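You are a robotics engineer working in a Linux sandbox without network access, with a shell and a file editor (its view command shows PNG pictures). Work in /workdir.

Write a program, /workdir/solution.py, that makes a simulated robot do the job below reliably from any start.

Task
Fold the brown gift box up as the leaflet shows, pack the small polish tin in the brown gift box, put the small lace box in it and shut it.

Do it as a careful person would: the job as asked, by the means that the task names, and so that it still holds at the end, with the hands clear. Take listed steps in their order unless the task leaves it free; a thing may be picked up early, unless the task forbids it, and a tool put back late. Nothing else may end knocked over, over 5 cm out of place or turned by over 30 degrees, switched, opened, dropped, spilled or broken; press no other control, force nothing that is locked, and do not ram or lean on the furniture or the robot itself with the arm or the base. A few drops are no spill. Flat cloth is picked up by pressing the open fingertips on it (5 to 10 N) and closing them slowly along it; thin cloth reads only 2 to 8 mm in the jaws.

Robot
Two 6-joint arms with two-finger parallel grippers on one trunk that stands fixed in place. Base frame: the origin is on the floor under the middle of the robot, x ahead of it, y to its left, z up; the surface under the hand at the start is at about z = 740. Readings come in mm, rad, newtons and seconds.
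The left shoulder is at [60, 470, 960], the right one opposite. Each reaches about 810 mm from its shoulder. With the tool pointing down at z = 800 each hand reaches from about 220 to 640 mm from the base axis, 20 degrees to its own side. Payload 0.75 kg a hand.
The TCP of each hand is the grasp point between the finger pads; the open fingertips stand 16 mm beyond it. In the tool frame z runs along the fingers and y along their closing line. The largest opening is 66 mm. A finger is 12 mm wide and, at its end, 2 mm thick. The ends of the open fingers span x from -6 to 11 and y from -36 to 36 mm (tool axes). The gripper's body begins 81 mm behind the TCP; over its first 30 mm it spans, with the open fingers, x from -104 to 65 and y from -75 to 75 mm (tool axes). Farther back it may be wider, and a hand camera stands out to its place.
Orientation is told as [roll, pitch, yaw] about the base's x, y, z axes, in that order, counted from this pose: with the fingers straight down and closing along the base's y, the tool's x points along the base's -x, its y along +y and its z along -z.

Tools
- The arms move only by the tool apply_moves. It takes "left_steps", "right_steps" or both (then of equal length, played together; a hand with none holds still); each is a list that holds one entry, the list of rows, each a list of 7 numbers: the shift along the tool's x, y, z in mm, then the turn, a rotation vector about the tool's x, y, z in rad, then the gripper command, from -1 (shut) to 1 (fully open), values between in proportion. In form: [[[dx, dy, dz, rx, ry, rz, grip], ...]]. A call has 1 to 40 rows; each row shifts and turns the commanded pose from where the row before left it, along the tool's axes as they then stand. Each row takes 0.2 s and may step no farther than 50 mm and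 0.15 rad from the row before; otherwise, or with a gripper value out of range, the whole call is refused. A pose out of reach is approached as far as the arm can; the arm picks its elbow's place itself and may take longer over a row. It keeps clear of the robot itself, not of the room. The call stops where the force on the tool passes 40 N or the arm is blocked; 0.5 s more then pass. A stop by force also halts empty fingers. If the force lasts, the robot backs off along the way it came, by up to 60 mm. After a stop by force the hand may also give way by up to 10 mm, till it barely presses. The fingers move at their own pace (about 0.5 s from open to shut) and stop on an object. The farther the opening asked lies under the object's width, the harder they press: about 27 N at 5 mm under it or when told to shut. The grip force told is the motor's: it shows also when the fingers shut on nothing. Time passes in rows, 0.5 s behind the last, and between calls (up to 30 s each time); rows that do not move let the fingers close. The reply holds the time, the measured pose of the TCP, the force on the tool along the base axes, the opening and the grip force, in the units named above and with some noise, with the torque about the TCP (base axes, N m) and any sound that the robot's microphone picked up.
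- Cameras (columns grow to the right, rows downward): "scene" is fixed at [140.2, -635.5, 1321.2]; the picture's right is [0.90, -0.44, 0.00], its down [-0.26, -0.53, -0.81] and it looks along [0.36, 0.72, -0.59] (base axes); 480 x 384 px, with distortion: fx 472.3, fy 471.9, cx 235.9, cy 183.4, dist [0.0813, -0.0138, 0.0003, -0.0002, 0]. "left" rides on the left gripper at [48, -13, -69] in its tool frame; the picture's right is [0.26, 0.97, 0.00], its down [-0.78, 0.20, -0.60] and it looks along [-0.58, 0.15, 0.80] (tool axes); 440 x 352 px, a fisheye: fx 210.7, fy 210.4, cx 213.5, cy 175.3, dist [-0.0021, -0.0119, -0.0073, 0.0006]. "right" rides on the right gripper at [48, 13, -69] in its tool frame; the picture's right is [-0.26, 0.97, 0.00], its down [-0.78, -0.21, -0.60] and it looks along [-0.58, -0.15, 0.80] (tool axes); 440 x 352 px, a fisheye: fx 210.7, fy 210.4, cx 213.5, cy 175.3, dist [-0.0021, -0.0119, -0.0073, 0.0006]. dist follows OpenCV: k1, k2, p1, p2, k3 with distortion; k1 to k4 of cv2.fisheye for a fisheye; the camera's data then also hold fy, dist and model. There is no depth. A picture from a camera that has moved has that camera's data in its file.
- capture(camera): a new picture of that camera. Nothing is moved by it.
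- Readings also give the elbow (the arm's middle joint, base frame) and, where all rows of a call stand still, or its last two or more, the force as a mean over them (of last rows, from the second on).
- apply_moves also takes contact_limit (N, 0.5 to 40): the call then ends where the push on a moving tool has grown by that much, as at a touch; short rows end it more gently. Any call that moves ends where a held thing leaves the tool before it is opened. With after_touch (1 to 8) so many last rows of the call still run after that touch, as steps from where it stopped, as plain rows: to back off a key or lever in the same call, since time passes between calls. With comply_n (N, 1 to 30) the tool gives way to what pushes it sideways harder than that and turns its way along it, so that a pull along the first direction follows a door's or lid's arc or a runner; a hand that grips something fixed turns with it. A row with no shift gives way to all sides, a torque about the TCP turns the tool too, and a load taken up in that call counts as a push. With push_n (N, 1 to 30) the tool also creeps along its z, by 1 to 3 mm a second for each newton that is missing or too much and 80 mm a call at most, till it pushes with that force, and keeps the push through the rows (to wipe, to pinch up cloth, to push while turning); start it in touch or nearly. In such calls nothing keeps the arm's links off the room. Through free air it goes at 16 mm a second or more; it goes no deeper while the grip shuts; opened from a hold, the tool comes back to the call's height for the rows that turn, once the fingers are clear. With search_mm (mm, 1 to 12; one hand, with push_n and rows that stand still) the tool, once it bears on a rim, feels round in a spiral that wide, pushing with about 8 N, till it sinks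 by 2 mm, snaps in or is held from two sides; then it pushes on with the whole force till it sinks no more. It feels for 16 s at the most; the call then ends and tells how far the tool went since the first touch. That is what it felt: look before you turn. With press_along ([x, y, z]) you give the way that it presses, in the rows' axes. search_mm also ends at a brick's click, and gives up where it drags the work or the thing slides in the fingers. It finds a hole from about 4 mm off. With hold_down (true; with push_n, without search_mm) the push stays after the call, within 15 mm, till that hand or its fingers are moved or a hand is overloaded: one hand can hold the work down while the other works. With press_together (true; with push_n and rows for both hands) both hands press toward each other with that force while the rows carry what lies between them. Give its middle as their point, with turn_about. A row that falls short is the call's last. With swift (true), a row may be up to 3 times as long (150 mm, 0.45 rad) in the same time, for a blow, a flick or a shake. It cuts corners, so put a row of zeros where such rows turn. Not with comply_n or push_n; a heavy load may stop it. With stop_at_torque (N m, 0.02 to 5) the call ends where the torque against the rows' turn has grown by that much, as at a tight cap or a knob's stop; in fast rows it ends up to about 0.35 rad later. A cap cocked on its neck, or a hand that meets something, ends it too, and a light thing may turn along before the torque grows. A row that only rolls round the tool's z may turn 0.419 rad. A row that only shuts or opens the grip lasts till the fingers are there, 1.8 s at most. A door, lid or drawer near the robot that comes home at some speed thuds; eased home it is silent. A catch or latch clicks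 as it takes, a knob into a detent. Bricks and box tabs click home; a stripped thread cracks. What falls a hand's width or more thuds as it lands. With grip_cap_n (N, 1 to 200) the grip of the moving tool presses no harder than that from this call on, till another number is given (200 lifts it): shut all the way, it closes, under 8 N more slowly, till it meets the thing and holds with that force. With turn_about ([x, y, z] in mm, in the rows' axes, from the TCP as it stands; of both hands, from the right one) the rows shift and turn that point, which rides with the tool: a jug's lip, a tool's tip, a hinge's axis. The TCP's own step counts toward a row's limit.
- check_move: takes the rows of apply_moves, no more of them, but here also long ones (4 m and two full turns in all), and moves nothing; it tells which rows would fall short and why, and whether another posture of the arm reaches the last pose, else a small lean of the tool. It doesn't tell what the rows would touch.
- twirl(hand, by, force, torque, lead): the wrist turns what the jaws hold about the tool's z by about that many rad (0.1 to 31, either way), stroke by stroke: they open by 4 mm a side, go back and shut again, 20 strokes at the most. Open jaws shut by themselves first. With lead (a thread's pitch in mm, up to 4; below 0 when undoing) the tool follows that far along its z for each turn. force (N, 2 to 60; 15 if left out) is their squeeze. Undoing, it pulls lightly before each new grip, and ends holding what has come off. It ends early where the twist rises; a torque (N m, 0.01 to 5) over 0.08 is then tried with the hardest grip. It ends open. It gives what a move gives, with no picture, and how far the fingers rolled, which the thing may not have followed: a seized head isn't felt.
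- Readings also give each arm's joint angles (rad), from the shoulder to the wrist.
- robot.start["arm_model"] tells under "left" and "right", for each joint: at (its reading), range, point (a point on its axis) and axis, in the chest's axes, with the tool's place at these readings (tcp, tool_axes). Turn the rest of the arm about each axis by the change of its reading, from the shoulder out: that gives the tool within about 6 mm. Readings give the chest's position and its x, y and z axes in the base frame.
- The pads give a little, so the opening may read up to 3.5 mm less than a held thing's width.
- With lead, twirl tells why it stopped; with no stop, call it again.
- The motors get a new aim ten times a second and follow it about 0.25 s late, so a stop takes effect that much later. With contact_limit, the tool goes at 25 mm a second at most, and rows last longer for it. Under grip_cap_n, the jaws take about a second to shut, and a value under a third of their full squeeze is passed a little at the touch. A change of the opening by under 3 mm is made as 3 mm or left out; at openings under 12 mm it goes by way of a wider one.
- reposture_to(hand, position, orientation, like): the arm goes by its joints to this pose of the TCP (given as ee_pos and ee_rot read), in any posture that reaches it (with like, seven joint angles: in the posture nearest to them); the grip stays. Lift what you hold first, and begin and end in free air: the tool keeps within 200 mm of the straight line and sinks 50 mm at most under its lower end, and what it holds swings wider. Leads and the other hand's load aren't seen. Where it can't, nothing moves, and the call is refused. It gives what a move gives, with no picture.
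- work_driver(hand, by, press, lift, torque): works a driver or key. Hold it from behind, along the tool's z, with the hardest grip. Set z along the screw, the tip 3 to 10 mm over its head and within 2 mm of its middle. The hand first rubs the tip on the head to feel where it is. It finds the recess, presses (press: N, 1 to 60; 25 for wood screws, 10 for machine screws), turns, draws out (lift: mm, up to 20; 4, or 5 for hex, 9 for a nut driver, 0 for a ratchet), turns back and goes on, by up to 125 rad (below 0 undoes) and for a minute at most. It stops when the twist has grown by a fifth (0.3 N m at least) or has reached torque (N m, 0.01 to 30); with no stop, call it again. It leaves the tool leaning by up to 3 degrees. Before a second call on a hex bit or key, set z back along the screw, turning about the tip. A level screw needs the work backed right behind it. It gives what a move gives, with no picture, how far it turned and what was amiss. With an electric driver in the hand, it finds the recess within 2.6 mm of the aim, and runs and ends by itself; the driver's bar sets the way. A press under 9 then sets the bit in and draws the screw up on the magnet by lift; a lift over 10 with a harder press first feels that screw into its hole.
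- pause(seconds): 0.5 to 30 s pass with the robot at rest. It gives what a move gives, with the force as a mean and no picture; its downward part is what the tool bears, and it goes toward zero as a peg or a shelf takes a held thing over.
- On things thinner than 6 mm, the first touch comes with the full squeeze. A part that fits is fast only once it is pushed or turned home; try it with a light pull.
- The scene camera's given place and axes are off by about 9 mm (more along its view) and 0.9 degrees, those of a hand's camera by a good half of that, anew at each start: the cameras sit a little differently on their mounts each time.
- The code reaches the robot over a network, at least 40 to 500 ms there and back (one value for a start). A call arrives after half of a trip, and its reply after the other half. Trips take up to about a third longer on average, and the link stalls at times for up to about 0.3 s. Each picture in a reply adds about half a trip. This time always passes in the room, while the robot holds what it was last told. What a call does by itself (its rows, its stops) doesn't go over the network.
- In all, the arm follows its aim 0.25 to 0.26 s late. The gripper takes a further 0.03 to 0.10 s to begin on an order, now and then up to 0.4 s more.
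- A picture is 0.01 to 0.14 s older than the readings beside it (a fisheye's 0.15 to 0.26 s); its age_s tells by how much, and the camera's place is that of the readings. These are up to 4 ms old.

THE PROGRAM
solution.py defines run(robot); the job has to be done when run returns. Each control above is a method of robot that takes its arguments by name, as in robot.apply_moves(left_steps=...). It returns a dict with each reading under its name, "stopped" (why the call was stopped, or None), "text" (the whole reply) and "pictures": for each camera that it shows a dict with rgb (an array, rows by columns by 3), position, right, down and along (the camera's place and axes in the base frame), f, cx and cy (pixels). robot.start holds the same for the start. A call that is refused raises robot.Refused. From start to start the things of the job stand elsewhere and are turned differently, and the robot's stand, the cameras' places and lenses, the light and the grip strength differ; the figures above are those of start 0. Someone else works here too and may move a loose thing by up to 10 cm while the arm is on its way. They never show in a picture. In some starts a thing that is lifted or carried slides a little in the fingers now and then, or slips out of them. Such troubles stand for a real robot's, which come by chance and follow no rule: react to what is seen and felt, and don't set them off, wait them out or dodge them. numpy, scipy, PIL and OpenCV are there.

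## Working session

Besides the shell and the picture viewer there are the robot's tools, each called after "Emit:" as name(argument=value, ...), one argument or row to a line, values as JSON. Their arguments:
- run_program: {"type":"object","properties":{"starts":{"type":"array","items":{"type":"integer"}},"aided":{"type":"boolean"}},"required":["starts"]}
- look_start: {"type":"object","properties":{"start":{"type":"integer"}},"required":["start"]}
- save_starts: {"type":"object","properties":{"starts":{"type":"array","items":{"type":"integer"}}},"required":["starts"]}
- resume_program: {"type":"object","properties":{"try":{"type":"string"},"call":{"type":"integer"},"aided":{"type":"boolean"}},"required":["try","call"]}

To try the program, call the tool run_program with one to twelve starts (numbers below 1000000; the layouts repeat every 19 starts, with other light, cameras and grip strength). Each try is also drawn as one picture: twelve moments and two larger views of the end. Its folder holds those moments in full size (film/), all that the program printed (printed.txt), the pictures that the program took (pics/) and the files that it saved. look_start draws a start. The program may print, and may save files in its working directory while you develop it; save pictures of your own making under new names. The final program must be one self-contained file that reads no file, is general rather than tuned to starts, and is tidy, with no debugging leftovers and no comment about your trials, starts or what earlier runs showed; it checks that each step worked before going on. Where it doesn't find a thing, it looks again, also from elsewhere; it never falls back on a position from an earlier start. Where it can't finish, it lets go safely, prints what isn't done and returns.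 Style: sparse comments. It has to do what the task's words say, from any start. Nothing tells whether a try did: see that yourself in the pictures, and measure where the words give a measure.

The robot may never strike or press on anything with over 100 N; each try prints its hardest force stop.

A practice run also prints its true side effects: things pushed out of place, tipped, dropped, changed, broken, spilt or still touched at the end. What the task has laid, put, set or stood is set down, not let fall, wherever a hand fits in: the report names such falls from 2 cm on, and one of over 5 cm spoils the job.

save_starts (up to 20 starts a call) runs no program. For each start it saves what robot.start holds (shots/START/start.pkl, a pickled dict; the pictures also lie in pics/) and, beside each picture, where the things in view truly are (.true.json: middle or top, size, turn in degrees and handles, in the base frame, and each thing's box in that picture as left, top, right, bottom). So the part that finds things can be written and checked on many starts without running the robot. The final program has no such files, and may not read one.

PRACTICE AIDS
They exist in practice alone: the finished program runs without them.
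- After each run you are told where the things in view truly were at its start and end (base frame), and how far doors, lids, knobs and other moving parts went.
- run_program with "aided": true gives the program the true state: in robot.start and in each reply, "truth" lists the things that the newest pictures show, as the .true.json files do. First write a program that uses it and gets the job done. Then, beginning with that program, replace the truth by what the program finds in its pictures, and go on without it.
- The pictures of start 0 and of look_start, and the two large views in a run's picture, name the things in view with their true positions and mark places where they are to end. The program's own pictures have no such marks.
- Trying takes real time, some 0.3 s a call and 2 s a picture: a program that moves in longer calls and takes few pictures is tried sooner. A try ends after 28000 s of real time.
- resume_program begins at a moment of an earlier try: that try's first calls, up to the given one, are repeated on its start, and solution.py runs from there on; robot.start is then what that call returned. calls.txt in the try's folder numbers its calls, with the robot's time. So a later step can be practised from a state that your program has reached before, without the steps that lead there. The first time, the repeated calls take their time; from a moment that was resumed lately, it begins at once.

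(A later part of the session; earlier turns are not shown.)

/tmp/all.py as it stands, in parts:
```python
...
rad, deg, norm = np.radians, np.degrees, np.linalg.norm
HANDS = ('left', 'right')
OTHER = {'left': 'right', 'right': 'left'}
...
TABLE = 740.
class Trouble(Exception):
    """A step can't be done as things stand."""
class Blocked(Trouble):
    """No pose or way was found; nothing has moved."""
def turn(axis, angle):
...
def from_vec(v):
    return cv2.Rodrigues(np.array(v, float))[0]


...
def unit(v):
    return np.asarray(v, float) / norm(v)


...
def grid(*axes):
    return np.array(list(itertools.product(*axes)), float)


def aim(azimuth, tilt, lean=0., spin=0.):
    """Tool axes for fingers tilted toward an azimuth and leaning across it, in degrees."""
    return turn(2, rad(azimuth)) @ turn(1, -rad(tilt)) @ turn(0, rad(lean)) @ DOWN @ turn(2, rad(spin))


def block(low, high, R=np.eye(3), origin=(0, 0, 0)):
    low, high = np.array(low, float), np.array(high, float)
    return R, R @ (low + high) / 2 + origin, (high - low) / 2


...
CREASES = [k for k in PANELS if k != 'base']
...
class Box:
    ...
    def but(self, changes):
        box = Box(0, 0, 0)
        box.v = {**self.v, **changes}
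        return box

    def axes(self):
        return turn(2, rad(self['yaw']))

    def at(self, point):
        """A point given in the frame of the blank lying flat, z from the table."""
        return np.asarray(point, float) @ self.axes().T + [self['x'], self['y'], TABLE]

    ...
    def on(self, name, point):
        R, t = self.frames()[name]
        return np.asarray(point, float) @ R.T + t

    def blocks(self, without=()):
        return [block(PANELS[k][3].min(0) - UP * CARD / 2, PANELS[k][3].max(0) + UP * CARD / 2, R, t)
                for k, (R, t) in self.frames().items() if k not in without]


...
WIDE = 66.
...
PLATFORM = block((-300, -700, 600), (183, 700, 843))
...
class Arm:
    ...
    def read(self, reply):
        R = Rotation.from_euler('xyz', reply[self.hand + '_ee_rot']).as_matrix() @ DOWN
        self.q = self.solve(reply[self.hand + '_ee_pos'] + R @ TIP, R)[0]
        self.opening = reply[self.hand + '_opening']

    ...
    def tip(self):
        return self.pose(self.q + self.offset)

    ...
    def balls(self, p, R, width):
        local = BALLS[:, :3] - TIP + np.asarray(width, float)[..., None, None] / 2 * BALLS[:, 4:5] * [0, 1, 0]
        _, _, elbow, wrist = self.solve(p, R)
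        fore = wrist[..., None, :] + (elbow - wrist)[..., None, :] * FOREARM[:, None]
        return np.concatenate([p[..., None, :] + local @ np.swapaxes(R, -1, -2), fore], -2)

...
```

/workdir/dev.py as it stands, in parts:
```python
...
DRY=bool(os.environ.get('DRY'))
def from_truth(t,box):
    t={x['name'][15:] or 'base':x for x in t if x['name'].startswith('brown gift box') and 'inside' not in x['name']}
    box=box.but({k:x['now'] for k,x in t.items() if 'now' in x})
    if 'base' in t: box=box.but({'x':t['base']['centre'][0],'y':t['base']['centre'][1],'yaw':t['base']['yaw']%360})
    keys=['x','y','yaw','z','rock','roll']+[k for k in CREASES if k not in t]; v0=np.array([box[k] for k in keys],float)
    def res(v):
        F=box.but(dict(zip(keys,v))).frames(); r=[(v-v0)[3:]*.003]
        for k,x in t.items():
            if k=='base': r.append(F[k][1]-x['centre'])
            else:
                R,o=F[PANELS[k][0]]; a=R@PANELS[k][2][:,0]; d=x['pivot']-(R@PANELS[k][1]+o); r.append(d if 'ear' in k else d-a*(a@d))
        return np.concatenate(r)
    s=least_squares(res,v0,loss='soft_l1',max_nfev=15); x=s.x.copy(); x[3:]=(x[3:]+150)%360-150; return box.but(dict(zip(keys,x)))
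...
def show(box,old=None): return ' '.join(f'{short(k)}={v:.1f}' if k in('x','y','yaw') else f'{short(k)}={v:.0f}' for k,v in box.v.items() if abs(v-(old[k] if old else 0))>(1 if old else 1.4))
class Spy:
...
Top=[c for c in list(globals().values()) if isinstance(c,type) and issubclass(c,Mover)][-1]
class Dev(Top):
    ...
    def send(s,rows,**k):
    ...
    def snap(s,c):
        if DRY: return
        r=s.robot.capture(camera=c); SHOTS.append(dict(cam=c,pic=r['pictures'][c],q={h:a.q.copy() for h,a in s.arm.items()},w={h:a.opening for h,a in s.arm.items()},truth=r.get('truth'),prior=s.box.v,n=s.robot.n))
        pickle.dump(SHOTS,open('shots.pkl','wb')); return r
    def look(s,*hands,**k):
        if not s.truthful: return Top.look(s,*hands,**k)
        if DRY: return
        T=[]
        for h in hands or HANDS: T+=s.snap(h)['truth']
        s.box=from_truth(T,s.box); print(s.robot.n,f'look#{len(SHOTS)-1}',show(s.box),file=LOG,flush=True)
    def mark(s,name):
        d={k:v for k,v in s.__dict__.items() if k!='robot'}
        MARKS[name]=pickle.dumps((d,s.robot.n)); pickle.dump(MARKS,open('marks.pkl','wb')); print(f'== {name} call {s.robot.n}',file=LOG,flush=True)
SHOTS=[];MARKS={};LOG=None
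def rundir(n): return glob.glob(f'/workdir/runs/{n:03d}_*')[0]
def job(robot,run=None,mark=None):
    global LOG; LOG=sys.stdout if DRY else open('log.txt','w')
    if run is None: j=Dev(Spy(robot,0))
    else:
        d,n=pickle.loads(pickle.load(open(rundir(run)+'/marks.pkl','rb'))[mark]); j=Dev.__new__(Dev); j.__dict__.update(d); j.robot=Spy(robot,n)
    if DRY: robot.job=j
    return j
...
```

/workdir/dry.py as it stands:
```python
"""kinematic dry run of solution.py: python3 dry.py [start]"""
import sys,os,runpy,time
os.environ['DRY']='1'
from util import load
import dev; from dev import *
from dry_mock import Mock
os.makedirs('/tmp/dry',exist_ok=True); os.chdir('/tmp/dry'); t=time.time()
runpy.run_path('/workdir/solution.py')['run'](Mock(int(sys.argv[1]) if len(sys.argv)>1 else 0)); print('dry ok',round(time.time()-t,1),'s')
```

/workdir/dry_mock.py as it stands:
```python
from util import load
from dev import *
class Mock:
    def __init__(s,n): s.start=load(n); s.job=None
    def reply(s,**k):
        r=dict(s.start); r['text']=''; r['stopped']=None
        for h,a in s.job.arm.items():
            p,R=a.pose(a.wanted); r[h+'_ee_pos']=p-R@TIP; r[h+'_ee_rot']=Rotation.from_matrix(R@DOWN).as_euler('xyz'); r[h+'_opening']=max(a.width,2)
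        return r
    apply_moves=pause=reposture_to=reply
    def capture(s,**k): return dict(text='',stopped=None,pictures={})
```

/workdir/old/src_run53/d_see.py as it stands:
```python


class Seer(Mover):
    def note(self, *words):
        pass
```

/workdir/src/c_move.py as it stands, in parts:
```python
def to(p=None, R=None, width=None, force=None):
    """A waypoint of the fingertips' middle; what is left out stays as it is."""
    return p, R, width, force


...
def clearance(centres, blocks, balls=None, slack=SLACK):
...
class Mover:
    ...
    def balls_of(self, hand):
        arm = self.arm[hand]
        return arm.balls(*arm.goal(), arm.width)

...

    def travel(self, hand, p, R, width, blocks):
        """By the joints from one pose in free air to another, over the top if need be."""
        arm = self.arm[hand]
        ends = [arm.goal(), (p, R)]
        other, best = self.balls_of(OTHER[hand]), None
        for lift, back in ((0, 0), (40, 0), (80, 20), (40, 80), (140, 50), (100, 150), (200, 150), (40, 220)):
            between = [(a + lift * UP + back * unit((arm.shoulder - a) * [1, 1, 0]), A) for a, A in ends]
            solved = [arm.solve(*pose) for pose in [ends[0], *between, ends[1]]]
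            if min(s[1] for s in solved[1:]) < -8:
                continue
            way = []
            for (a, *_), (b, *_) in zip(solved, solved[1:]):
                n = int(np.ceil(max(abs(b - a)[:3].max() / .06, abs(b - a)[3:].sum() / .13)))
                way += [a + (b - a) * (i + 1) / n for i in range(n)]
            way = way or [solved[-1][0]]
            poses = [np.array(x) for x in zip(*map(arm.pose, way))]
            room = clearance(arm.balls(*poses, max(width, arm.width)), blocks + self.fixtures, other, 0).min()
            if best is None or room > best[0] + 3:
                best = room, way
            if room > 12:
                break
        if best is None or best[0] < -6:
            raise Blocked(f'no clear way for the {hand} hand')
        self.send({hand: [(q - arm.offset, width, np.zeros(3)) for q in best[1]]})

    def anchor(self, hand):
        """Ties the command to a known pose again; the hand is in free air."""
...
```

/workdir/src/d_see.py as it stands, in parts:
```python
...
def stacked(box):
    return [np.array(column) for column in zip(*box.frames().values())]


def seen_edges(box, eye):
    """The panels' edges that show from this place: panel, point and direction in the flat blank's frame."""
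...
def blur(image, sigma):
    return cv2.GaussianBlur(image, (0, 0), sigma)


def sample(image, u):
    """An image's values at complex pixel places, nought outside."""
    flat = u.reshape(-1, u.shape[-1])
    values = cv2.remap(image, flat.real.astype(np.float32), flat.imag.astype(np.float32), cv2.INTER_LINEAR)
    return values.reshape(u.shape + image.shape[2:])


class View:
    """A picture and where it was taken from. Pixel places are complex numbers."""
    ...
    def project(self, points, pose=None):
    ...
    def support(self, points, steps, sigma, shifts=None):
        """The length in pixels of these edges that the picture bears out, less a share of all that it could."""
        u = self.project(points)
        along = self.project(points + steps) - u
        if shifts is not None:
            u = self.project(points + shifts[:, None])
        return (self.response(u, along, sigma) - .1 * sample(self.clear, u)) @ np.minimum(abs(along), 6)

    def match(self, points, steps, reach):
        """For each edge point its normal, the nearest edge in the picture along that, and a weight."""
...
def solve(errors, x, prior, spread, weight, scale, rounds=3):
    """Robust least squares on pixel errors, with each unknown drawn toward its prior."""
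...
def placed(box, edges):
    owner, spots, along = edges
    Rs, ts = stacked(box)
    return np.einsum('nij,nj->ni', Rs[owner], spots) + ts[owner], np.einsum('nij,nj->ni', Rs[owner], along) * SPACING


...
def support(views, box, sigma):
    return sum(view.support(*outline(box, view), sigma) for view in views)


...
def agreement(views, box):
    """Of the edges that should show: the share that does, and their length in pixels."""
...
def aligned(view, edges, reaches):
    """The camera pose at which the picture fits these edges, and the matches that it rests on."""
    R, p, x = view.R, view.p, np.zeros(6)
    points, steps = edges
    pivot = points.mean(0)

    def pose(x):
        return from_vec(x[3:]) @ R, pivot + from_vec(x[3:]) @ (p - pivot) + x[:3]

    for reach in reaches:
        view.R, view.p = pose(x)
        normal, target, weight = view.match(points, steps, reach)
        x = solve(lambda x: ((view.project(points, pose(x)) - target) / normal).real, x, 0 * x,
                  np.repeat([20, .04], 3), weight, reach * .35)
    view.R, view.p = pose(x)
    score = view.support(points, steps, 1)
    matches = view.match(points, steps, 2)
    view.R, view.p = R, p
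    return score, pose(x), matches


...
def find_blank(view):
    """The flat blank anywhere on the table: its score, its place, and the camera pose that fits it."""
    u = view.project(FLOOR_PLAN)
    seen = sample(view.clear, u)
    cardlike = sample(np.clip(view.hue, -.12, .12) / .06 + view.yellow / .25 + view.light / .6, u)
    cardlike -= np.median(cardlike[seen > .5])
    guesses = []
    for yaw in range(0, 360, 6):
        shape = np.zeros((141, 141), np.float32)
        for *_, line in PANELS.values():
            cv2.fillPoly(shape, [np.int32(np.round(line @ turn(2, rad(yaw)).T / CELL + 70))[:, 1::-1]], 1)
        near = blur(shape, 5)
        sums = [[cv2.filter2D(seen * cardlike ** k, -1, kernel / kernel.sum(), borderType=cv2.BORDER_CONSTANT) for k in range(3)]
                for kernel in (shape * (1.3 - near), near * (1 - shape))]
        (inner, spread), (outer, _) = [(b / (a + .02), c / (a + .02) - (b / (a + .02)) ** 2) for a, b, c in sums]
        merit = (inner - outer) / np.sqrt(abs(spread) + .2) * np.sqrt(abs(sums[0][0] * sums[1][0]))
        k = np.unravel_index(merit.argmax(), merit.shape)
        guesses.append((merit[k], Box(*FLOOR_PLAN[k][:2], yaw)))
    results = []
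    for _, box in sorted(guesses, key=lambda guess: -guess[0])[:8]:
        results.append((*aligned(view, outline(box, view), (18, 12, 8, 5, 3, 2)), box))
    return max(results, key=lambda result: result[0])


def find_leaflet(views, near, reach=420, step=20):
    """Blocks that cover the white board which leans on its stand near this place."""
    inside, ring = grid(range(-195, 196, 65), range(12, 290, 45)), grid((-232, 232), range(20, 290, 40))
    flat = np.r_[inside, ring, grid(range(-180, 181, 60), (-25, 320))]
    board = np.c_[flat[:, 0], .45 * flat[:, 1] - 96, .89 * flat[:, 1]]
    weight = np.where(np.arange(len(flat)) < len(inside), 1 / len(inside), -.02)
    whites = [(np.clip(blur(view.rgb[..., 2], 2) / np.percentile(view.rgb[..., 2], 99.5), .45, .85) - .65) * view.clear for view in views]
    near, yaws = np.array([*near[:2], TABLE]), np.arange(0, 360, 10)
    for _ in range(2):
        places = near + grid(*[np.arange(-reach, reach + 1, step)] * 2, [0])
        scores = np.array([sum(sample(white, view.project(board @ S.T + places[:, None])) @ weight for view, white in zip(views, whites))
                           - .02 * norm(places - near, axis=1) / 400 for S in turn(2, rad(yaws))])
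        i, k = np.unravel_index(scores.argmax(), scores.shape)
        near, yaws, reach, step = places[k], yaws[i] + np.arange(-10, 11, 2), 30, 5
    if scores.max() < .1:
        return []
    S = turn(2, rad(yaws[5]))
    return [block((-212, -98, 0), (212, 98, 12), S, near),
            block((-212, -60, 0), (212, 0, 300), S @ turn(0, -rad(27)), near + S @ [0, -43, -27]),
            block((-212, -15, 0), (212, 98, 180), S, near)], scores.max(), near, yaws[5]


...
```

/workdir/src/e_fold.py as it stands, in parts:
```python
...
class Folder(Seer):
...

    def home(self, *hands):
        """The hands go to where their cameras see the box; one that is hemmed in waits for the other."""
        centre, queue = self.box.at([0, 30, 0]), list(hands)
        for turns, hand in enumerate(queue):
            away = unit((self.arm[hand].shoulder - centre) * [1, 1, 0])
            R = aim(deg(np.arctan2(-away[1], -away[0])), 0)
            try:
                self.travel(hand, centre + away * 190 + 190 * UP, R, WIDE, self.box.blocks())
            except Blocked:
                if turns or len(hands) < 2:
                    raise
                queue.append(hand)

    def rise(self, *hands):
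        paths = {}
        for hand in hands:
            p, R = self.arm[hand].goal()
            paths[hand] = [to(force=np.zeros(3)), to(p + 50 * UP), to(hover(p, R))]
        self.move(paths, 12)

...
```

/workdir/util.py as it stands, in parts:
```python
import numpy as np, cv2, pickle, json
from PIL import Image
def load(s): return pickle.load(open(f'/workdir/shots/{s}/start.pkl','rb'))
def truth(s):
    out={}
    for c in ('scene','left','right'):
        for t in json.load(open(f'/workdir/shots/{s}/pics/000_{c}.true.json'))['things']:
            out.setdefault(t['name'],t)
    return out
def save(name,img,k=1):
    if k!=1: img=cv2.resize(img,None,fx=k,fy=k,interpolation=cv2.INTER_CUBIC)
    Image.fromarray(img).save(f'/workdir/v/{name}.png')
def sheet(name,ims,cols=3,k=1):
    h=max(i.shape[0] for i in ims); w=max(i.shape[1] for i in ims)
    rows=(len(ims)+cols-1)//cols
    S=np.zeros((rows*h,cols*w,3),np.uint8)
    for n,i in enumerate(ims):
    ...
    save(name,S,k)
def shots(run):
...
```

View /workdir/v/a.png

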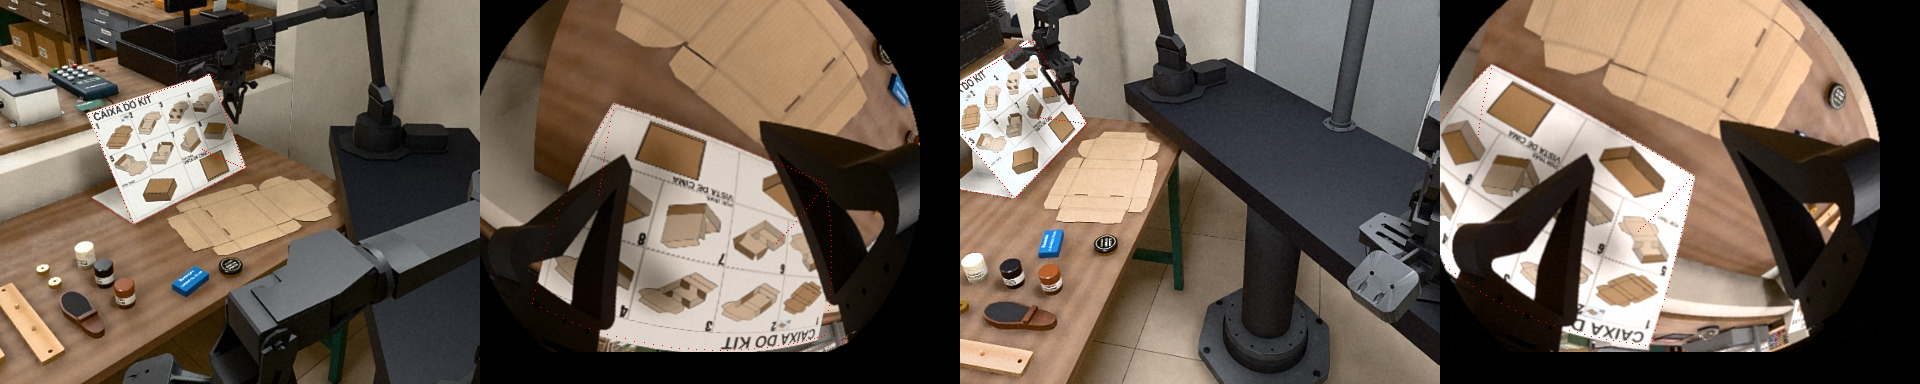

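```bash
cd /workdir; python3 - <<'E'
s=open('src/d_see.py').read()
s=s.replace('''    """The camera pose at which the picture fits these edges, and the matches that it rests on."""''','''    """The camera pose at which the picture fits these edges, with its support."""''')
s=s.replace('''    score = view.support(points, steps, 1)
    matches = view.match(points, steps, 2)
    view.R, view.p = R, p
    return score, pose(x), matches
''','''    score = view.support(points, steps, 1)
    view.R, view.p = R, p
    return score, pose(x)
''')
s=s.replace('''    """The flat blank anywhere on the table: its score, its place, and the camera pose that fits it."""''','''    """The flat blank anywhere on the table, or None. The view's pose is made to fit it."""''')
s=s.replace('''    return max(results, key=lambda result: result[0])


def find_leaflet''','''    view.score, (view.R, view.p), box = max(results, key=lambda result: result[0])
    return box if view.score > 70 and agreement([view], box)[0] > .7 else None


def find_leaflet''')
i=s.index('def find_leaflet')
s=s[:i]+'''def on_board(flat):
    return np.c_[flat[:, 0], .45 * flat[:, 1] - 96, .89 * flat[:, 1]]


def find_leaflet(views, near):
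    """Blocks that cover the white board which leans on its stand near this place."""
    rim = np.r_[grid((-210, 210), range(30, 290, 48)), grid(range(-180, 181, 60), (0, 297))]
    outward = np.r_[grid((-1, 1), np.zeros(6)), grid(np.zeros(7), (-1, 1))]
    whites = [np.dstack([blur(view.rgb[..., 2], 1) / np.percentile(view.rgb[..., 2], 99.5), view.clear]) for view in views]
    yaws = np.arange(0, 360, 6)
    for reach, step, margin in ((480, 24, 18), (30, 5, 7)):
        places = near + grid(*[np.arange(-reach, reach + 1, step)] * 2, [0])
        points = on_board(np.r_[rim - margin * outward, rim + margin * outward])
        scores = np.zeros((len(yaws), len(places)))
        for (i, S), (view, white) in itertools.product(enumerate(turn(2, rad(yaws))), zip(views, whites)):
            inner, outer = np.split(sample(white, view.project(points @ S.T + places[:, None])), 2, 1)
            contrast = np.clip(inner[..., 0] - outer[..., 0], -.1, .25) + np.minimum(inner[..., 0] - .7, 0)
            scores[i] += (contrast * inner[..., 1] * outer[..., 1]).mean(1)
        i, k = np.unravel_index((scores * np.exp(-norm(places - near, axis=1) / 900)).argmax(), scores.shape)
        near, S, yaws = places[k], turn(2, rad(yaws[i])), yaws[i] + np.arange(-6, 7)
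    print('leaflet', near[:2], yaws[6], scores.max().round(3))
    if scores.max() < .05:
        return []
    return [block((-212, -98, 0), (212, 98, 12), S, near), block((-212, 0, 0), (212, 98, 180), S, near),
            block((-212, 0, 0), (212, 40, 300), S @ turn(0, -rad(27)), near - 98 * S[:, 1])]


def carried(view, box, to_box):
    """Moves a view along with the box that it was fitted to."""
    S = to_box.axes() @ box.axes().T
    view.R, view.p = S @ view.R, S @ (view.p - box.at([0, 0, 0])) + to_box.at([0, 0, 0])
    return view


class Seer(Mover):
    def __init__(self, robot):
        super().__init__(robot)
        self.mount, self.errors = {}, {h: np.zeros(12) for h in HANDS}
        for hand, arm in self.arm.items():
            view, (p, R) = View(robot.start['pictures'][hand]), arm.pose(arm.q)
            self.mount[hand] = R.T @ view.R, R.T @ (view.p - p)

    def note(self, *words):
        pass

    def camera(self, hand, q, errors):
        """A hand camera's true pose; errors are the joints' offsets and the mount's shift and turn."""
        p, R = self.arm[hand].pose(q + errors[:6])
        return R @ from_vec(errors[9:]) @ self.mount[hand][0], p + R @ (self.mount[hand][1] + errors[6:9])

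    def view(self, camera, picture=None):
        view = View(picture or self.robot.capture(camera=camera)['pictures'][camera])
        view.camera = camera
        if camera in HANDS:
            R = view.R @ self.mount[camera][0].T
            view.q = self.arm[camera].solve(view.p - R @ self.mount[camera][1], R)[0]
            view.R, view.p = self.camera(camera, view.q, self.errors[camera])
        return view

    def survey(self):
        """Finds the blank and the leaflet roughly, if need be from other places high above the table."""
        views = [self.view(*item) for item in self.robot.start['pictures'].items()]
        for hand, arm in self.arm.items():
            self.anchor(hand)
        for heading in (30, 0, 60, -30, None):
            found = [(view, box) for view in views for box in [find_blank(view)] if box]
            if found and max(view.score for view, _ in found) > 150 or heading is None:
                break
            for hand, side in zip(HANDS, (-1, 1)):
                p = self.arm[hand].shoulder + turn(2, rad(side * heading)) @ [340, 0, 110]
                self.travel(hand, p, aim(side * heading, 10), WIDE, [block((0, -900, 0), (900, 900, 1020))])
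            views = [self.view(camera) for camera in ('scene', *HANDS)]
        if not found:
            raise Trouble('the flat box is nowhere to be seen')
        self.box = max(found, key=lambda item: item[0].score)[1]
        self.fixtures = [PLATFORM] + find_leaflet([carried(view, box, self.box) for view, box in found], self.box.at([0, 0, 0]))

    def vantages(self, hand, count):
        """Poses as unlike each other as may be, from which the hand's camera sees the blank."""
        arm, target = self.arm[hand], self.box.at([0, 50, 0])
        heading = deg(np.arctan2(*(target - arm.shoulder)[1::-1]))
        c = np.random.default_rng(1).uniform((-40, -15, -35, -100, 230), (40, 40, 35, 100, 360), (3000, 5))
        Rs = aim(heading + c[:, 0], *c[:, 1:4].T)
        Rm, pm = self.mount[hand]
        sight = Rs @ Rm @ unit([0, -.3, 1])
        ps = target - sight * c[:, 4:] - Rs @ pm
        q, spare = arm.solve(ps, Rs)[:2]
        room = clearance(arm.balls(ps, Rs, WIDE), self.fixtures, self.balls_of(OTHER[hand]), 0)
        good = np.flatnonzero((spare > 25) & (room > 60) & (ps[:, 2] > TABLE + 120) & (sight[:, 2] < -.66) & (abs(q[:, 3]) < 1.1))
        if len(good) < count:
            raise Trouble(f'the {hand} hand cannot get a look at the box')
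        q = q[good] * (4, 2, 2, 1.5, 1.5, .6)
        chosen = [norm(q - q.mean(0), axis=1).argmax()]
        while len(chosen) < count:
            chosen.append(norm(q[:, None] - q[chosen], axis=2).min(1).argmax())
        return [(ps[good[i]], Rs[good[i]]) for i in sorted(chosen, key=lambda i: q[i, 5])]

    def calibrate(self):
        """Learns both arms' joint offsets and camera mounts from pictures of the flat blank."""
        views = []
        for hand in HANDS:
            for p, R in self.vantages(hand, 8):
                self.travel(hand, p, R, WIDE, [block((0, -900, 0), (900, 900, TABLE + 90))], rest=2)
                view = self.view(hand)
                box = find_blank(view)
                if box:
                    views.append(carried(view, box, self.box))
            self.home(hand)
        return self.adjust(views)

    def adjust(self, views):
        keys = ['x', 'y', 'yaw', *CREASES]
        spread = np.r_[50, 50, 10, [.7] * len(CREASES), np.tile([.04] * 6 + [5] * 3 + [.008] * 3, 2)]
        x = prior = np.r_[[self.box[k] for k in keys], np.zeros(24)]
        for scales in ((30, 10, 3, 1), (1, .6)):
            edges = [seen_edges(self.box, view.p) for view in views]
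            normal, target, weight = map(np.concatenate, zip(*[view.match(*placed(self.box, e), 2) for view, e in zip(views, edges)]))

            def errors(x):
                self.box, self.errors = self.box.but(dict(zip(keys, x))), dict(zip(HANDS, np.split(x[len(keys):], 2)))
                (Rs, ts), u = stacked(self.box), []
                for view, (owner, spots, _) in zip(views, edges):
                    view.R, view.p = self.camera(view.camera, view.q, self.errors[view.camera])
                    u.append(view.project(np.einsum('nij,nj->ni', Rs[owner], spots) + ts[owner]))
                return ((np.concatenate(u) - target) / normal).real

            for scale in scales:
                x = solve(errors, x, prior, spread, weight * .3, scale)
            errors(x)
        for hand in HANDS:
            self.arm[hand].offset = self.errors[hand][:6]
        return [view for view in views if agreement([view], self.box)[0] > .7]

    def home(self, *hands):
        """The hands go to where their cameras see the box; one that is hemmed in waits for the other."""
        centre, queue = self.box.at([0, 30, 0]), list(hands)
        for turns, hand in enumerate(queue):
            span = (centre - self.arm[hand].shoulder)[:2]
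            R = aim(deg(np.arctan2(span[1], span[0])), 22)
            try:
                self.travel(hand, centre - np.r_[unit(span) * max(170, norm(span) - 560), -220], R, WIDE, self.box.blocks(), rest=1)
            except Blocked:
                if turns or len(hands) < 2:
                    raise
                queue.append(hand)
'''
open('src/d_see.py','w').write(s)
s=open('src/e_fold.py').read()
i=s.index('    def home(self'); j=s.index('    def rise(self')
open('src/e_fold.py','w').write(s[:i]+s[j:])
s=open('src/c_move.py').read()
s=s.replace("def travel(self, hand, p, R, width, blocks):","def travel(self, hand, p, R, width, blocks, rest=0):").replace("for q in best[1]]})","for q in best[1] + best[1][-1:] * rest]})")
open('src/c_move.py','w').write(s)
E
cat > t.py <<'E'
import os; os.environ['DRY']='1'
from dev import *
from dry_mock import Mock
from util import truth
for n in range(19):
    m=Mock(n); j=job(m); t=time.time(); print(n,end=' ')
    try:
        j.survey(); T=truth(n)['brown gift box']; print('   box err',j.box['x']-T['centre'][0],j.box['y']-T['centre'][1],j.box['yaw']-T['yaw']%360,'%.1fs'%(time.time()-t), [(a.tip()[0].round()) for a in j.arm.values()])
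    except Exception as e: print('fail',repr(e))
E
python3 t.py
```

```text
0 leaflet [722.   2.] 262 0.315
   box err -5.0 11.0 -1.0 4.1s [array([ 398.,  367., 1008.]), array([ 286.,  -24., 1022.])]
1 leaflet [747. -25.] 266 0.165
   box err -5.0 -16.0 3.0 3.8s [array([380., 324., 993.]), array([ 277.,  -77., 1026.])]
2 leaflet [743. 126.] 269 0.303
   box err -6.0 -2.0 0.0 3.9s [array([375., 354., 960.]), array([ 384., -620.,  920.])]
3 leaflet [711. 108.] 273 0.386
   box err -13.0 10.0 4.0 4.1s [array([ 326.,  314., 1048.]), array([351.,   9., 953.])]
4 leaflet [728. 154.] 273 0.283
   box err 5.0 7.0 -1.0 3.8s [array([ 325.,  306., 1025.]), array([ 387., -613.,  914.])]
5 leaflet [737. 125.] 270 0.274
   box err -10.0 -14.0 8.0 3.8s [array([388., 266., 977.]), array([340., -87., 977.])]
6 leaflet [747. -38.] 266 0.288
   box err 0.0 14.0 -5.0 4.0s [array([429., 274., 965.]), array([347., -48., 959.])]
7 leaflet [708.  69.] 272 0.372
   box err -22.0 5.0 1.0 4.2s [array([381., 249., 960.]), array([347., -47., 948.])]
8 leaflet [ 531. -533.] 216 0.264
   box err 2.0 -6.0 -5.0 4.0s [array([ 380.,  637., 1045.]), array([ 453., -335.,  960.])]
9 leaflet [697.  88.] 268 0.333
   box err -10.0 -3.0 1.0 4.1s [array([ 361.,  365., 1036.]), array([286.,  13., 928.])]
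10 leaflet [703. 150.] 272 0.28
   box err -30.0 1.0 4.0 4.0s [array([375., 315., 953.]), array([349., -33., 976.])]
11 leaflet [757.   1.] 262 0.397
   box err -5.0 -13.0 3.0 4.3s [array([ 426.,  335., 1030.]), array([ 282.,  -50., 1051.])]
12 leaflet [731.  93.] 272 0.411
   box err 0.0 -17.0 2.0 4.2s [array([364., 323., 981.]), array([ 285.,  -38., 1059.])]
13 fail Blocked('no clear way for the right hand')
14 leaflet [726. -14.] 270 0.325
   box err -10.0 -17.0 0.0 4.1s [array([ 398.,  416., 1048.]), array([286., -18., 994.])]
15 leaflet [764.  -3.] 266 0.265
   box err 22.0 1.0 -2.0 4.0s [array([392., 408., 981.]), array([286.,   9., 928.])]
16 leaflet [ 627. -378.] 226 0.272
   box err -11.0 18.0 -3.0 3.8s [array([ 365.,  663., 1029.]), array([ 456., -354.,  956.])]
17 leaflet [735.  73.] 276 0.356
   box err 7.0 -6.0 2.0 4.2s [array([367., 326., 995.]), array([ 284.,  -39., 1046.])]
18 leaflet [720. -26.] 278 0.129
   box err -13.0 -7.0 4.0 3.7s [array([ 426.,  366., 1031.]), array([ 287.,  -14., 1035.])]
```

```bash
cd /workdir; python3 - <<'E'
s=open('src/c_move.py').read()
a=s.index("            room = clearance(arm.balls(*poses, max(width"); b=s.index("        self.send({hand: [(q - arm.offset, width")
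s=s[:a]+'''            room = clearance(arm.balls(*poses, max(width, arm.width)), blocks + self.fixtures, other, 0)
            want = np.minimum(self.margin, np.minimum(room[0] + 4 * np.arange(len(way)), room[-1] + 4 * np.arange(len(way))[::-1]))
            risk = (want - room).max()
            if room.min() > min(-6, room[0] - 2) and (best is None or risk < best[0] - 3):
                best = risk, way
                if risk < 1:
                    break
        if best is None:
            raise Blocked(f'no clear way for the {hand} hand')
'''+s[b:]
s=s.replace("""            way = []
            for (a, *_), (b, *_) in zip(solved""","""            way = [solved[0][0]]
            for (a, *_), (b, *_) in zip(solved""").replace("            way = way or [solved[-1][0]]\n","").replace("for q in best[1] + best[1][-1:] * rest]","for q in best[1][1:] + best[1][-1:] * max(rest, len(best[1]) < 2)]")
s=s.replace("        self.fixtures = [PLATFORM]\n","        self.fixtures, self.margin = [PLATFORM], 55\n")
open('src/c_move.py','w').write(s)
s=open('src/d_see.py').read()
s=s.replace("in found) > 150","in found) > 110")
s=s.replace("        return self.adjust(views)\n","        self.margin = 13\n        return self.adjust(views)\n")
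s=s.replace("def vantages(self, hand, count):","def vantages(self, hand, count, seed=1):").replace("default_rng(1)","default_rng(seed)")
s=s.replace("def calibrate(self):","def calibrate(self, seed=1):").replace("self.vantages(hand, 8)","self.vantages(hand, 8, seed)")
open('src/d_see.py','w').write(s)
s=open('dev.py').read()
s=s.replace('''    def look(s,*hands,**k):''','''    def view(s,c,picture=None):
        if picture is None:
            if DRY: picture=s.robot.start['pictures'][c]
            else: picture=s.snap(c)['pictures'][c]
        return Top.view(s,c,picture)
    def look(s,*hands,**k):''')
s=s.replace("prior=s.box.v,n=s.robot.n))","prior=s.box.v if hasattr(s,'box') else None,n=s.robot.n,errors=dict(getattr(s,'errors',{}))))")
s=s.replace("    if run is None: j=Dev(Spy(robot,0))","    if run is None:\n        j=Dev(Spy(robot,0))\n        if not DRY: pickle.dump(robot.start,open('start.pkl','wb'))")
s=s.replace("def rundir(n): return glob.glob(f'/workdir/runs/{n:03d}_*')[0]","def rundir(n): return glob.glob(f'/workdir/runs/{n:03d}_*')[0]\ndef log(*a): print(*a,file=LOG,flush=True)")
open('dev.py','w').write(s)
E
cat > solution.py <<'E'
import sys; sys.path.insert(0,'/workdir')
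from dev import *
@guarded
def run(robot):
    j=job(robot); t=time.time(); j.survey()
    for seed in (1,2):
        if DRY: j.adjust=lambda v:v
        v=j.calibrate(seed); log(len(v),'views',show(j.box),'%.0fs'%(time.time()-t))
        for h in HANDS: log(h,deg(j.errors[h][:6]).round(2).tolist(),j.errors[h][6:9],deg(j.errors[h][9:]).round(2).tolist())
        j.note('cal'); j.mark('cal%d'%seed)
    for c in ('left','right','scene'): j.snap(c)
E
for s in 0 2 8 13 16; do python3 dry.py $s 2>&1 | grep -v '^left\|^right' | tail -8; done
```

```text
  File "/workdir/solution.py", line 10, in run
    j.note('cal'); j.mark('cal%d'%seed)
                   ~~~~~~^^^^^^^^^^^^^^
  File "/workdir/dev.py", line 76, in mark
    MARKS[name]=pickle.dumps((d,s.robot.n)); pickle.dump(MARKS,open('marks.pkl','wb')); print(f'== {name} call {s.robot.n}',file=LOG,flush=True)
                ~~~~~~~~~~~~^^^^^^^^^^^^^^^
AttributeError: Can't get local object 'run.<locals>.<lambda>'
dry ok 22.7 s
  File "/workdir/solution.py", line 10, in run
    j.note('cal'); j.mark('cal%d'%seed)
                   ~~~~~~^^^^^^^^^^^^^^
  File "/workdir/dev.py", line 76, in mark
    MARKS[name]=pickle.dumps((d,s.robot.n)); pickle.dump(MARKS,open('marks.pkl','wb')); print(f'== {name} call {s.robot.n}',file=LOG,flush=True)
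                ~~~~~~~~~~~~^^^^^^^^^^^^^^^
AttributeError: Can't get local object 'run.<locals>.<lambda>'
dry ok 21.4 s
  File "/workdir/solution.py", line 10, in run
    j.note('cal'); j.mark('cal%d'%seed)
                   ~~~~~~^^^^^^^^^^^^^^
  File "/workdir/dev.py", line 76, in mark
    MARKS[name]=pickle.dumps((d,s.robot.n)); pickle.dump(MARKS,open('marks.pkl','wb')); print(f'== {name} call {s.robot.n}',file=LOG,flush=True)
                ~~~~~~~~~~~~^^^^^^^^^^^^^^^
AttributeError: Can't get local object 'run.<locals>.<lambda>'
dry ok 22.4 s
  File "/workdir/solution.py", line 10, in run
    j.note('cal'); j.mark('cal%d'%seed)
                   ~~~~~~^^^^^^^^^^^^^^
  File "/workdir/dev.py", line 76, in mark
    MARKS[name]=pickle.dumps((d,s.robot.n)); pickle.dump(MARKS,open('marks.pkl','wb')); print(f'== {name} call {s.robot.n}',file=LOG,flush=True)
                ~~~~~~~~~~~~^^^^^^^^^^^^^^^
AttributeError: Can't get local object 'run.<locals>.<lambda>'
dry ok 21.5 s
  File "/workdir/solution.py", line 10, in run
    j.note('cal'); j.mark('cal%d'%seed)
                   ~~~~~~^^^^^^^^^^^^^^
  File "/workdir/dev.py", line 76, in mark
    MARKS[name]=pickle.dumps((d,s.robot.n)); pickle.dump(MARKS,open('marks.pkl','wb')); print(f'== {name} call {s.robot.n}',file=LOG,flush=True)
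                ~~~~~~~~~~~~^^^^^^^^^^^^^^^
AttributeError: Can't get local object 'run.<locals>.<lambda>'
dry ok 20.6 s
```

Emit:
run_program(
  starts=[0,2,8,13],
  aided=true,
)

```text
start 0: the program ran to its end; ended at 261 s after 74 calls; force stops 0; side effects: none; picture: runs/054_start0/film.png
truly, at the start (base frame, mm): brown gift box middle [395.0, 29.0, 741.0], turned 175.0 degrees; small polish tin middle [316.0, 283.0, 749.0], turned -86.0 degrees; brown gift box inside top [395.0, 28.0, 743.0], turned 175.0 degrees; small lace box middle [538.0, 285.0, 749.0], turned -131.0 degrees; shoe cream jar middle [378.0, 455.0, 766.0], turned -85.0 degrees; shoe cream jar middle [463.0, 455.0, 766.0], turned -100.0 degrees; brown gift box right back ear middle [277.0, -50.0, 741.0], turned to 0.0 degrees (shut 90.0, open 0.0); brown gift box right side middle [285.0, 40.0, 741.0], turned to 0.0 degrees (shut 90.0, open 0.0); shoe cream jar middle [548.0, 455.0, 766.0], turned -70.0 degrees; brown gift box back wall middle [387.0, -61.0, 741.0], turned to -0.0 degrees (shut 90.0, open 0.0); brown gift box right lid wing middle [279.0, -140.0, 741.0], turned to 0.0 degrees (shut 90.0, open 0.0); foot rest middle [403.0, 540.0, 753.0], turned 0.0 degrees; brown gift box lid middle [379.0, -146.0, 741.0], turned to -0.0 degrees (shut 90.0, open 0.0); brown gift box right front ear middle [293.0, 132.0, 741.0], turned to -0.0 degrees (shut 90.0, open 0.0); brown gift box inner wall middle [408.0, 174.0, 741.0], turned to -0.0 degrees (shut 90.0, open 0.0); thumb nut middle [528.0, 540.0, 747.0], turned 0.0 degrees
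truly, at the end (base frame, mm): brown gift box middle [395.0, 29.0, 741.0], turned 175.0 degrees; small polish tin middle [316.0, 283.0, 749.0], turned -86.0 degrees; brown gift box inside top [395.0, 28.0, 743.0], turned 175.0 degrees; small lace box middle [538.0, 285.0, 749.0], turned -131.0 degrees; brown gift box right lid wing middle [279.0, -140.0, 741.0], turned to 0.0 degrees (shut 90.0, open 0.0); brown gift box right front ear middle [293.0, 132.0, 741.0], turned to -0.0 degrees (shut 90.0, open 0.0); brown gift box lid middle [379.0, -146.0, 741.0], turned to -0.0 degrees (shut 90.0, open 0.0); brown gift box right back ear middle [277.0, -50.0, 741.0], turned to 0.0 degrees (shut 90.0, open 0.0); brown gift box right side middle [285.0, 40.0, 741.0], turned to 0.0 degrees (shut 90.0, open 0.0); brown gift box lid flap middle [371.0, -227.0, 741.0], turned to 0.0 degrees (shut 90.0, open 0.0); brown gift box front wall middle [403.0, 120.0, 741.0], turned to -0.0 degrees (shut 90.0, open 0.0); brown gift box wall top middle [406.0, 147.0, 741.0], turned to -0.0 degrees (shut 90.0, open 0.0); brown gift box back wall middle [387.0, -61.0, 741.0], turned to -0.0 degrees (shut 90.0, open 0.0); brown gift box inner wall middle [408.0, 174.0, 741.0], turned to -0.0 degrees (shut 90.0, open 0.0); brown gift box left lid wing middle [478.0, -158.0, 741.0], turned to 0.0 degrees (shut 90.0, open 0.0); brown gift box left back ear middle [497.0, -70.0, 741.0], turned to 0.0 degrees (shut 90.0, open 0.0)
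truly, parts that move: brown gift box right back ear turns from 90 (shut) to 0 (open) degrees: 0 at the start, 0 to 0 on the way, 0 at the end; brown gift box right side turns from 90 (shut) to 0 (open) degrees: 0 at the start, 0 to 0 on the way, 0 at the end; brown gift box back wall turns from 90 (shut) to 0 (open) degrees: -0 at the start, -0 to -0 on the way, -0 at the end; brown gift box right lid wing turns from 90 (shut) to 0 (open) degrees: 0 at the start, 0 to 0 on the way, 0 at the end; brown gift box lid turns from 90 (shut) to 0 (open) degrees: -0 at the start, -0 to -0 on the way, -0 at the end; brown gift box right front ear turns from 90 (shut) to 0 (open) degrees: -0 at the start, -0 to -0 on the way, -0 at the end; brown gift box inner wall turns from 90 (shut) to 0 (open) degrees: -0 at the start, -0 to -0 on the way, -0 at the end; brown gift box front wall turns from 90 (shut) to 0 (open) degrees: -0 at the start, -0 to -0 on the way, -0 at the end
leaflet [722.   2.] 262 0.315

start 2: the program ran to its end; ended at 248 s after 73 calls; force stops 0; side effects: none; picture: runs/054_start2/film.png
truly, at the start (base frame, mm): brown gift box middle [456.0, 42.0, 741.0], turned 150.0 degrees; small polish tin middle [344.0, 313.0, 749.0], turned -52.0 degrees; brown gift box inside top [456.0, 40.0, 743.0], turned 150.0 degrees; small lace box middle [524.0, 301.0, 749.0], turned -67.0 degrees; shoe cream jar middle [378.0, 455.0, 766.0], turned -85.0 degrees; shoe cream jar middle [463.0, 455.0, 766.0], turned -100.0 degrees; shoe cream jar middle [548.0, 455.0, 766.0], turned -70.0 degrees; foot rest middle [403.0, 540.0, 753.0], turned 0.0 degrees; brown gift box right front ear middle [408.0, 177.0, 741.0], turned to -0.0 degrees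 (shut 90.0, open 0.0); thumb nut middle [528.0, 540.0, 747.0], turned 0.0 degrees; brown gift box inner wall middle [530.0, 167.0, 741.0], turned to -0.0 degrees (shut 90.0, open 0.0); brown gift box wall top middle [516.0, 144.0, 741.0], turned to -0.0 degrees (shut 90.0, open 0.0); brown gift box right side middle [361.0, 98.0, 741.0], turned to 0.0 degrees (shut 90.0, open 0.0); brown gift box front wall middle [502.0, 120.0, 741.0], turned to -0.0 degrees (shut 90.0, open 0.0); thumb nut middle [588.0, 540.0, 747.0], turned 0.0 degrees; top rail middle [463.0, 630.0, 751.0], turned 0.0 degrees
truly, at the end (base frame, mm): brown gift box middle [456.0, 42.0, 741.0], turned 150.0 degrees; small polish tin middle [344.0, 313.0, 749.0], turned -52.0 degrees; brown gift box inside top [456.0, 40.0, 743.0], turned 150.0 degrees; small lace box middle [524.0, 301.0, 749.0], turned -67.0 degrees; brown gift box lid middle [367.0, -110.0, 741.0], turned to -0.0 degrees (shut 90.0, open 0.0); brown gift box lid flap middle [326.0, -180.0, 741.0], turned to 0.0 degrees (shut 90.0, open 0.0); brown gift box right lid wing middle [280.0, -62.0, 741.0], turned to 0.0 degrees (shut 90.0, open 0.0); brown gift box right side middle [361.0, 98.0, 741.0], turned to 0.0 degrees (shut 90.0, open 0.0); brown gift box right front ear middle [408.0, 177.0, 741.0], turned to -0.0 degrees (shut 90.0, open 0.0); brown gift box back wall middle [410.0, -37.0, 741.0], turned to -0.0 degrees (shut 90.0, open 0.0); brown gift box left lid wing middle [452.0, -163.0, 741.0], turned to 0.0 degrees (shut 90.0, open 0.0); brown gift box right back ear middle [315.0, 20.0, 741.0], turned to 0.0 degrees (shut 90.0, open 0.0); brown gift box left back ear middle [506.0, -92.0, 741.0], turned to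 0.0 degrees (shut 90.0, open 0.0); brown gift box front wall middle [502.0, 120.0, 741.0], turned to -0.0 degrees (shut 90.0, open 0.0); brown gift box wall top middle [516.0, 144.0, 741.0], turned to -0.0 degrees (shut 90.0, open 0.0); brown gift box inner wall middle [530.0, 167.0, 741.0], turned to -0.0 degrees (shut 90.0, open 0.0)
truly, parts that move: brown gift box right front ear turns from 90 (shut) to 0 (open) degrees: -0 at the start, -0 to -0 on the way, -0 at the end; brown gift box inner wall turns from 90 (shut) to 0 (open) degrees: -0 at the start, -0 to -0 on the way, -0 at the end; brown gift box wall top turns from 90 (shut) to 0 (open) degrees: -0 at the start, -0 to -0 on the way, -0 at the end; brown gift box right side turns from 90 (shut) to 0 (open) degrees: 0 at the start, 0 to 0 on the way, 0 at the end; brown gift box front wall turns from 90 (shut) to 0 (open) degrees: -0 at the start, -0 to -0 on the way, -0 at the end; brown gift box left front ear turns from 90 (shut) to 0 (open) degrees: -0 at the start, -0 to -0 on the way, -0 at the end; brown gift box left side turns from 90 (shut) to 0 (open) degrees: 0 at the start, 0 to 0 on the way, 0 at the end; brown gift box back wall turns from 90 (shut) to 0 (open) degrees: -0 at the start, -0 to -0 on the way, -0 at the end
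leaflet [743. 126.] 269 0.303

start 8: the program ran to its end; ended at 264 s after 73 calls; force stops 0; side effects: none; picture: runs/054_start8/film.png
truly, at the start (base frame, mm): brown gift box middle [418.0, -239.0, 741.0], turned 143.0 degrees; small polish tin middle [519.0, 4.0, 749.0], turned -115.0 degrees; brown gift box inside top [417.0, -241.0, 743.0], turned 143.0 degrees; small lace box middle [620.0, -72.0, 749.0], turned -119.0 degrees; brown gift box left back ear middle [452.0, -378.0, 741.0], turned to 0.0 degrees (shut 90.0, open 0.0); brown gift box left side middle [506.0, -306.0, 741.0], turned to 0.0 degrees (shut 90.0, open 0.0); leaflet middle [550.0, -515.0, 873.0], turned -138.0 degrees; brown gift box back wall middle [363.0, -312.0, 741.0], turned to -0.0 degrees (shut 90.0, open 0.0); brown gift box left lid wing middle [390.0, -442.0, 741.0], turned to 0.0 degrees (shut 90.0, open 0.0); brown gift box left front ear middle [562.0, -232.0, 741.0], turned to -0.0 degrees (shut 90.0, open 0.0); brown gift box lid middle [312.0, -380.0, 741.0], turned to -0.0 degrees (shut 90.0, open 0.0); brown gift box front wall middle [473.0, -167.0, 741.0], turned to -0.0 degrees (shut 90.0, open 0.0); brown gift box wall top middle [489.0, -145.0, 741.0], turned to -0.0 degrees (shut 90.0, open 0.0); brown gift box right back ear middle [275.0, -245.0, 741.0], turned to 0.0 degrees (shut 90.0, open 0.0); brown gift box right side middle [330.0, -172.0, 741.0], turned to 0.0 degrees (shut 90.0, open 0.0); brown gift box inner wall middle [505.0, -123.0, 741.0], turned to -0.0 degrees (shut 90.0, open 0.0)
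truly, at the end (base frame, mm): brown gift box middle [418.0, -239.0, 741.0], turned 143.0 degrees; small polish tin middle [519.0, 4.0, 749.0], turned -115.0 degrees; brown gift box inside top [417.0, -241.0, 743.0], turned 143.0 degrees; small lace box middle [620.0, -72.0, 749.0], turned -119.0 degrees; brown gift box right lid wing middle [230.0, -322.0, 741.0], turned to 0.0 degrees (shut 90.0, open 0.0); brown gift box lid middle [312.0, -380.0, 741.0], turned to -0.0 degrees (shut 90.0, open 0.0); brown gift box lid flap middle [263.0, -444.0, 741.0], turned to 0.0 degrees (shut 90.0, open 0.0); brown gift box right back ear middle [275.0, -245.0, 741.0], turned to 0.0 degrees (shut 90.0, open 0.0); brown gift box back wall middle [363.0, -312.0, 741.0], turned to -0.0 degrees (shut 90.0, open 0.0); brown gift box right front ear middle [386.0, -99.0, 741.0], turned to -0.0 degrees (shut 90.0, open 0.0); brown gift box left lid wing middle [390.0, -442.0, 741.0], turned to 0.0 degrees (shut 90.0, open 0.0); brown gift box right side middle [330.0, -172.0, 741.0], turned to 0.0 degrees (shut 90.0, open 0.0); brown gift box left back ear middle [452.0, -378.0, 741.0], turned to 0.0 degrees (shut 90.0, open 0.0); brown gift box front wall middle [473.0, -167.0, 741.0], turned to -0.0 degrees (shut 90.0, open 0.0); brown gift box wall top middle [489.0, -145.0, 741.0], turned to -0.0 degrees (shut 90.0, open 0.0); brown gift box inner wall middle [505.0, -123.0, 741.0], turned to -0.0 degrees (shut 90.0, open 0.0)
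truly, parts that move: brown gift box left back ear turns from 90 (shut) to 0 (open) degrees: 0 at the start, 0 to 0 on the way, 0 at the end; brown gift box left side turns from 90 (shut) to 0 (open) degrees: 0 at the start, 0 to 0 on the way, 0 at the end; brown gift box back wall turns from 90 (shut) to 0 (open) degrees: -0 at the start, -0 to -0 on the way, -0 at the end; brown gift box left lid wing turns from 90 (shut) to 0 (open) degrees: 0 at the start, 0 to 0 on the way, 0 at the end; brown gift box left front ear turns from 90 (shut) to 0 (open) degrees: -0 at the start, -0 to -0 on the way, -0 at the end; brown gift box lid turns from 90 (shut) to 0 (open) degrees: -0 at the start, -0 to -0 on the way, -0 at the end; brown gift box front wall turns from 90 (shut) to 0 (open) degrees: -0 at the start, -0 to -0 on the way, -0 at the end; brown gift box wall top turns from 90 (shut) to 0 (open) degrees: -0 at the start, -0 to -0 on the way, -0 at the end
leaflet [ 531. -533.] 216 0.264

start 13: the program ran to its end; ended at 266 s after 73 calls; force stops 0; side effects: none; picture: runs/054_start13/film.png
truly, at the start (base frame, mm): brown gift box middle [486.0, 26.0, 741.0], turned -179.0 degrees; small polish tin middle [333.0, 327.0, 749.0], turned -91.0 degrees; brown gift box inside top [486.0, 25.0, 743.0], turned -179.0 degrees; small lace box middle [501.0, 317.0, 749.0], turned -102.0 degrees; brown gift box right back ear middle [377.0, -65.0, 741.0], turned to 0.0 degrees (shut 90.0, open 0.0); brown gift box right side middle [376.0, 25.0, 741.0], turned to 0.0 degrees (shut 90.0, open 0.0); shoe cream jar middle [463.0, 455.0, 766.0], turned -100.0 degrees; shoe cream jar middle [378.0, 455.0, 766.0], turned -85.0 degrees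; brown gift box right lid wing middle [388.0, -154.0, 741.0], turned to 0.0 degrees (shut 90.0, open 0.0); brown gift box back wall middle [487.0, -64.0, 741.0], turned to -0.0 degrees (shut 90.0, open 0.0); shoe cream jar middle [548.0, 455.0, 766.0], turned -70.0 degrees; brown gift box right front ear middle [375.0, 118.0, 741.0], turned to -0.0 degrees (shut 90.0, open 0.0); brown gift box lid middle [488.0, -150.0, 741.0], turned to -0.0 degrees (shut 90.0, open 0.0); foot rest middle [403.0, 540.0, 753.0], turned 0.0 degrees; brown gift box front wall middle [485.0, 117.0, 741.0], turned to -0.0 degrees (shut 90.0, open 0.0); thumb nut middle [528.0, 540.0, 747.0], turned 0.0 degrees
truly, at the end (base frame, mm): brown gift box middle [486.0, 26.0, 741.0], turned -179.0 degrees; small polish tin middle [333.0, 327.0, 749.0], turned -91.0 degrees; brown gift box inside top [486.0, 25.0, 743.0], turned -179.0 degrees; small lace box middle [501.0, 317.0, 749.0], turned -102.0 degrees; brown gift box right lid wing middle [388.0, -154.0, 741.0], turned to 0.0 degrees (shut 90.0, open 0.0); brown gift box right back ear middle [377.0, -65.0, 741.0], turned to 0.0 degrees (shut 90.0, open 0.0); brown gift box right front ear middle [375.0, 118.0, 741.0], turned to -0.0 degrees (shut 90.0, open 0.0); brown gift box lid middle [488.0, -150.0, 741.0], turned to -0.0 degrees (shut 90.0, open 0.0); brown gift box right side middle [376.0, 25.0, 741.0], turned to 0.0 degrees (shut 90.0, open 0.0); brown gift box front wall middle [485.0, 117.0, 741.0], turned to -0.0 degrees (shut 90.0, open 0.0); brown gift box back wall middle [487.0, -64.0, 741.0], turned to -0.0 degrees (shut 90.0, open 0.0); brown gift box wall top middle [485.0, 145.0, 741.0], turned to -0.0 degrees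 (shut 90.0, open 0.0); brown gift box inner wall middle [485.0, 171.0, 741.0], turned to -0.0 degrees (shut 90.0, open 0.0); brown gift box lid flap middle [489.0, -231.0, 741.0], turned to 0.0 degrees (shut 90.0, open 0.0); brown gift box left lid wing middle [588.0, -152.0, 741.0], turned to 0.0 degrees (shut 90.0, open 0.0); brown gift box left front ear middle [596.0, 120.0, 741.0], turned to -0.0 degrees (shut 90.0, open 0.0)
truly, parts that move: brown gift box right back ear turns from 90 (shut) to 0 (open) degrees: 0 at the start, 0 to 0 on the way, 0 at the end; brown gift box right side turns from 90 (shut) to 0 (open) degrees: 0 at the start, 0 to 0 on the way, 0 at the end; brown gift box right lid wing turns from 90 (shut) to 0 (open) degrees: 0 at the start, 0 to 0 on the way, 0 at the end; brown gift box back wall turns from 90 (shut) to 0 (open) degrees: -0 at the start, -0 to -0 on the way, -0 at the end; brown gift box right front ear turns from 90 (shut) to 0 (open) degrees: -0 at the start, -0 to -0 on the way, -0 at the end; brown gift box lid turns from 90 (shut) to 0 (open) degrees: -0 at the start, -0 to -0 on the way, -0 at the end; brown gift box front wall turns from 90 (shut) to 0 (open) degrees: -0 at the start, -0 to -0 on the way, -0 at the end; brown gift box wall top turns from 90 (shut) to 0 (open) degrees: -0 at the start, -0 to -0 on the way, -0 at the end
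leaflet [750.   9.] 272 0.195
```

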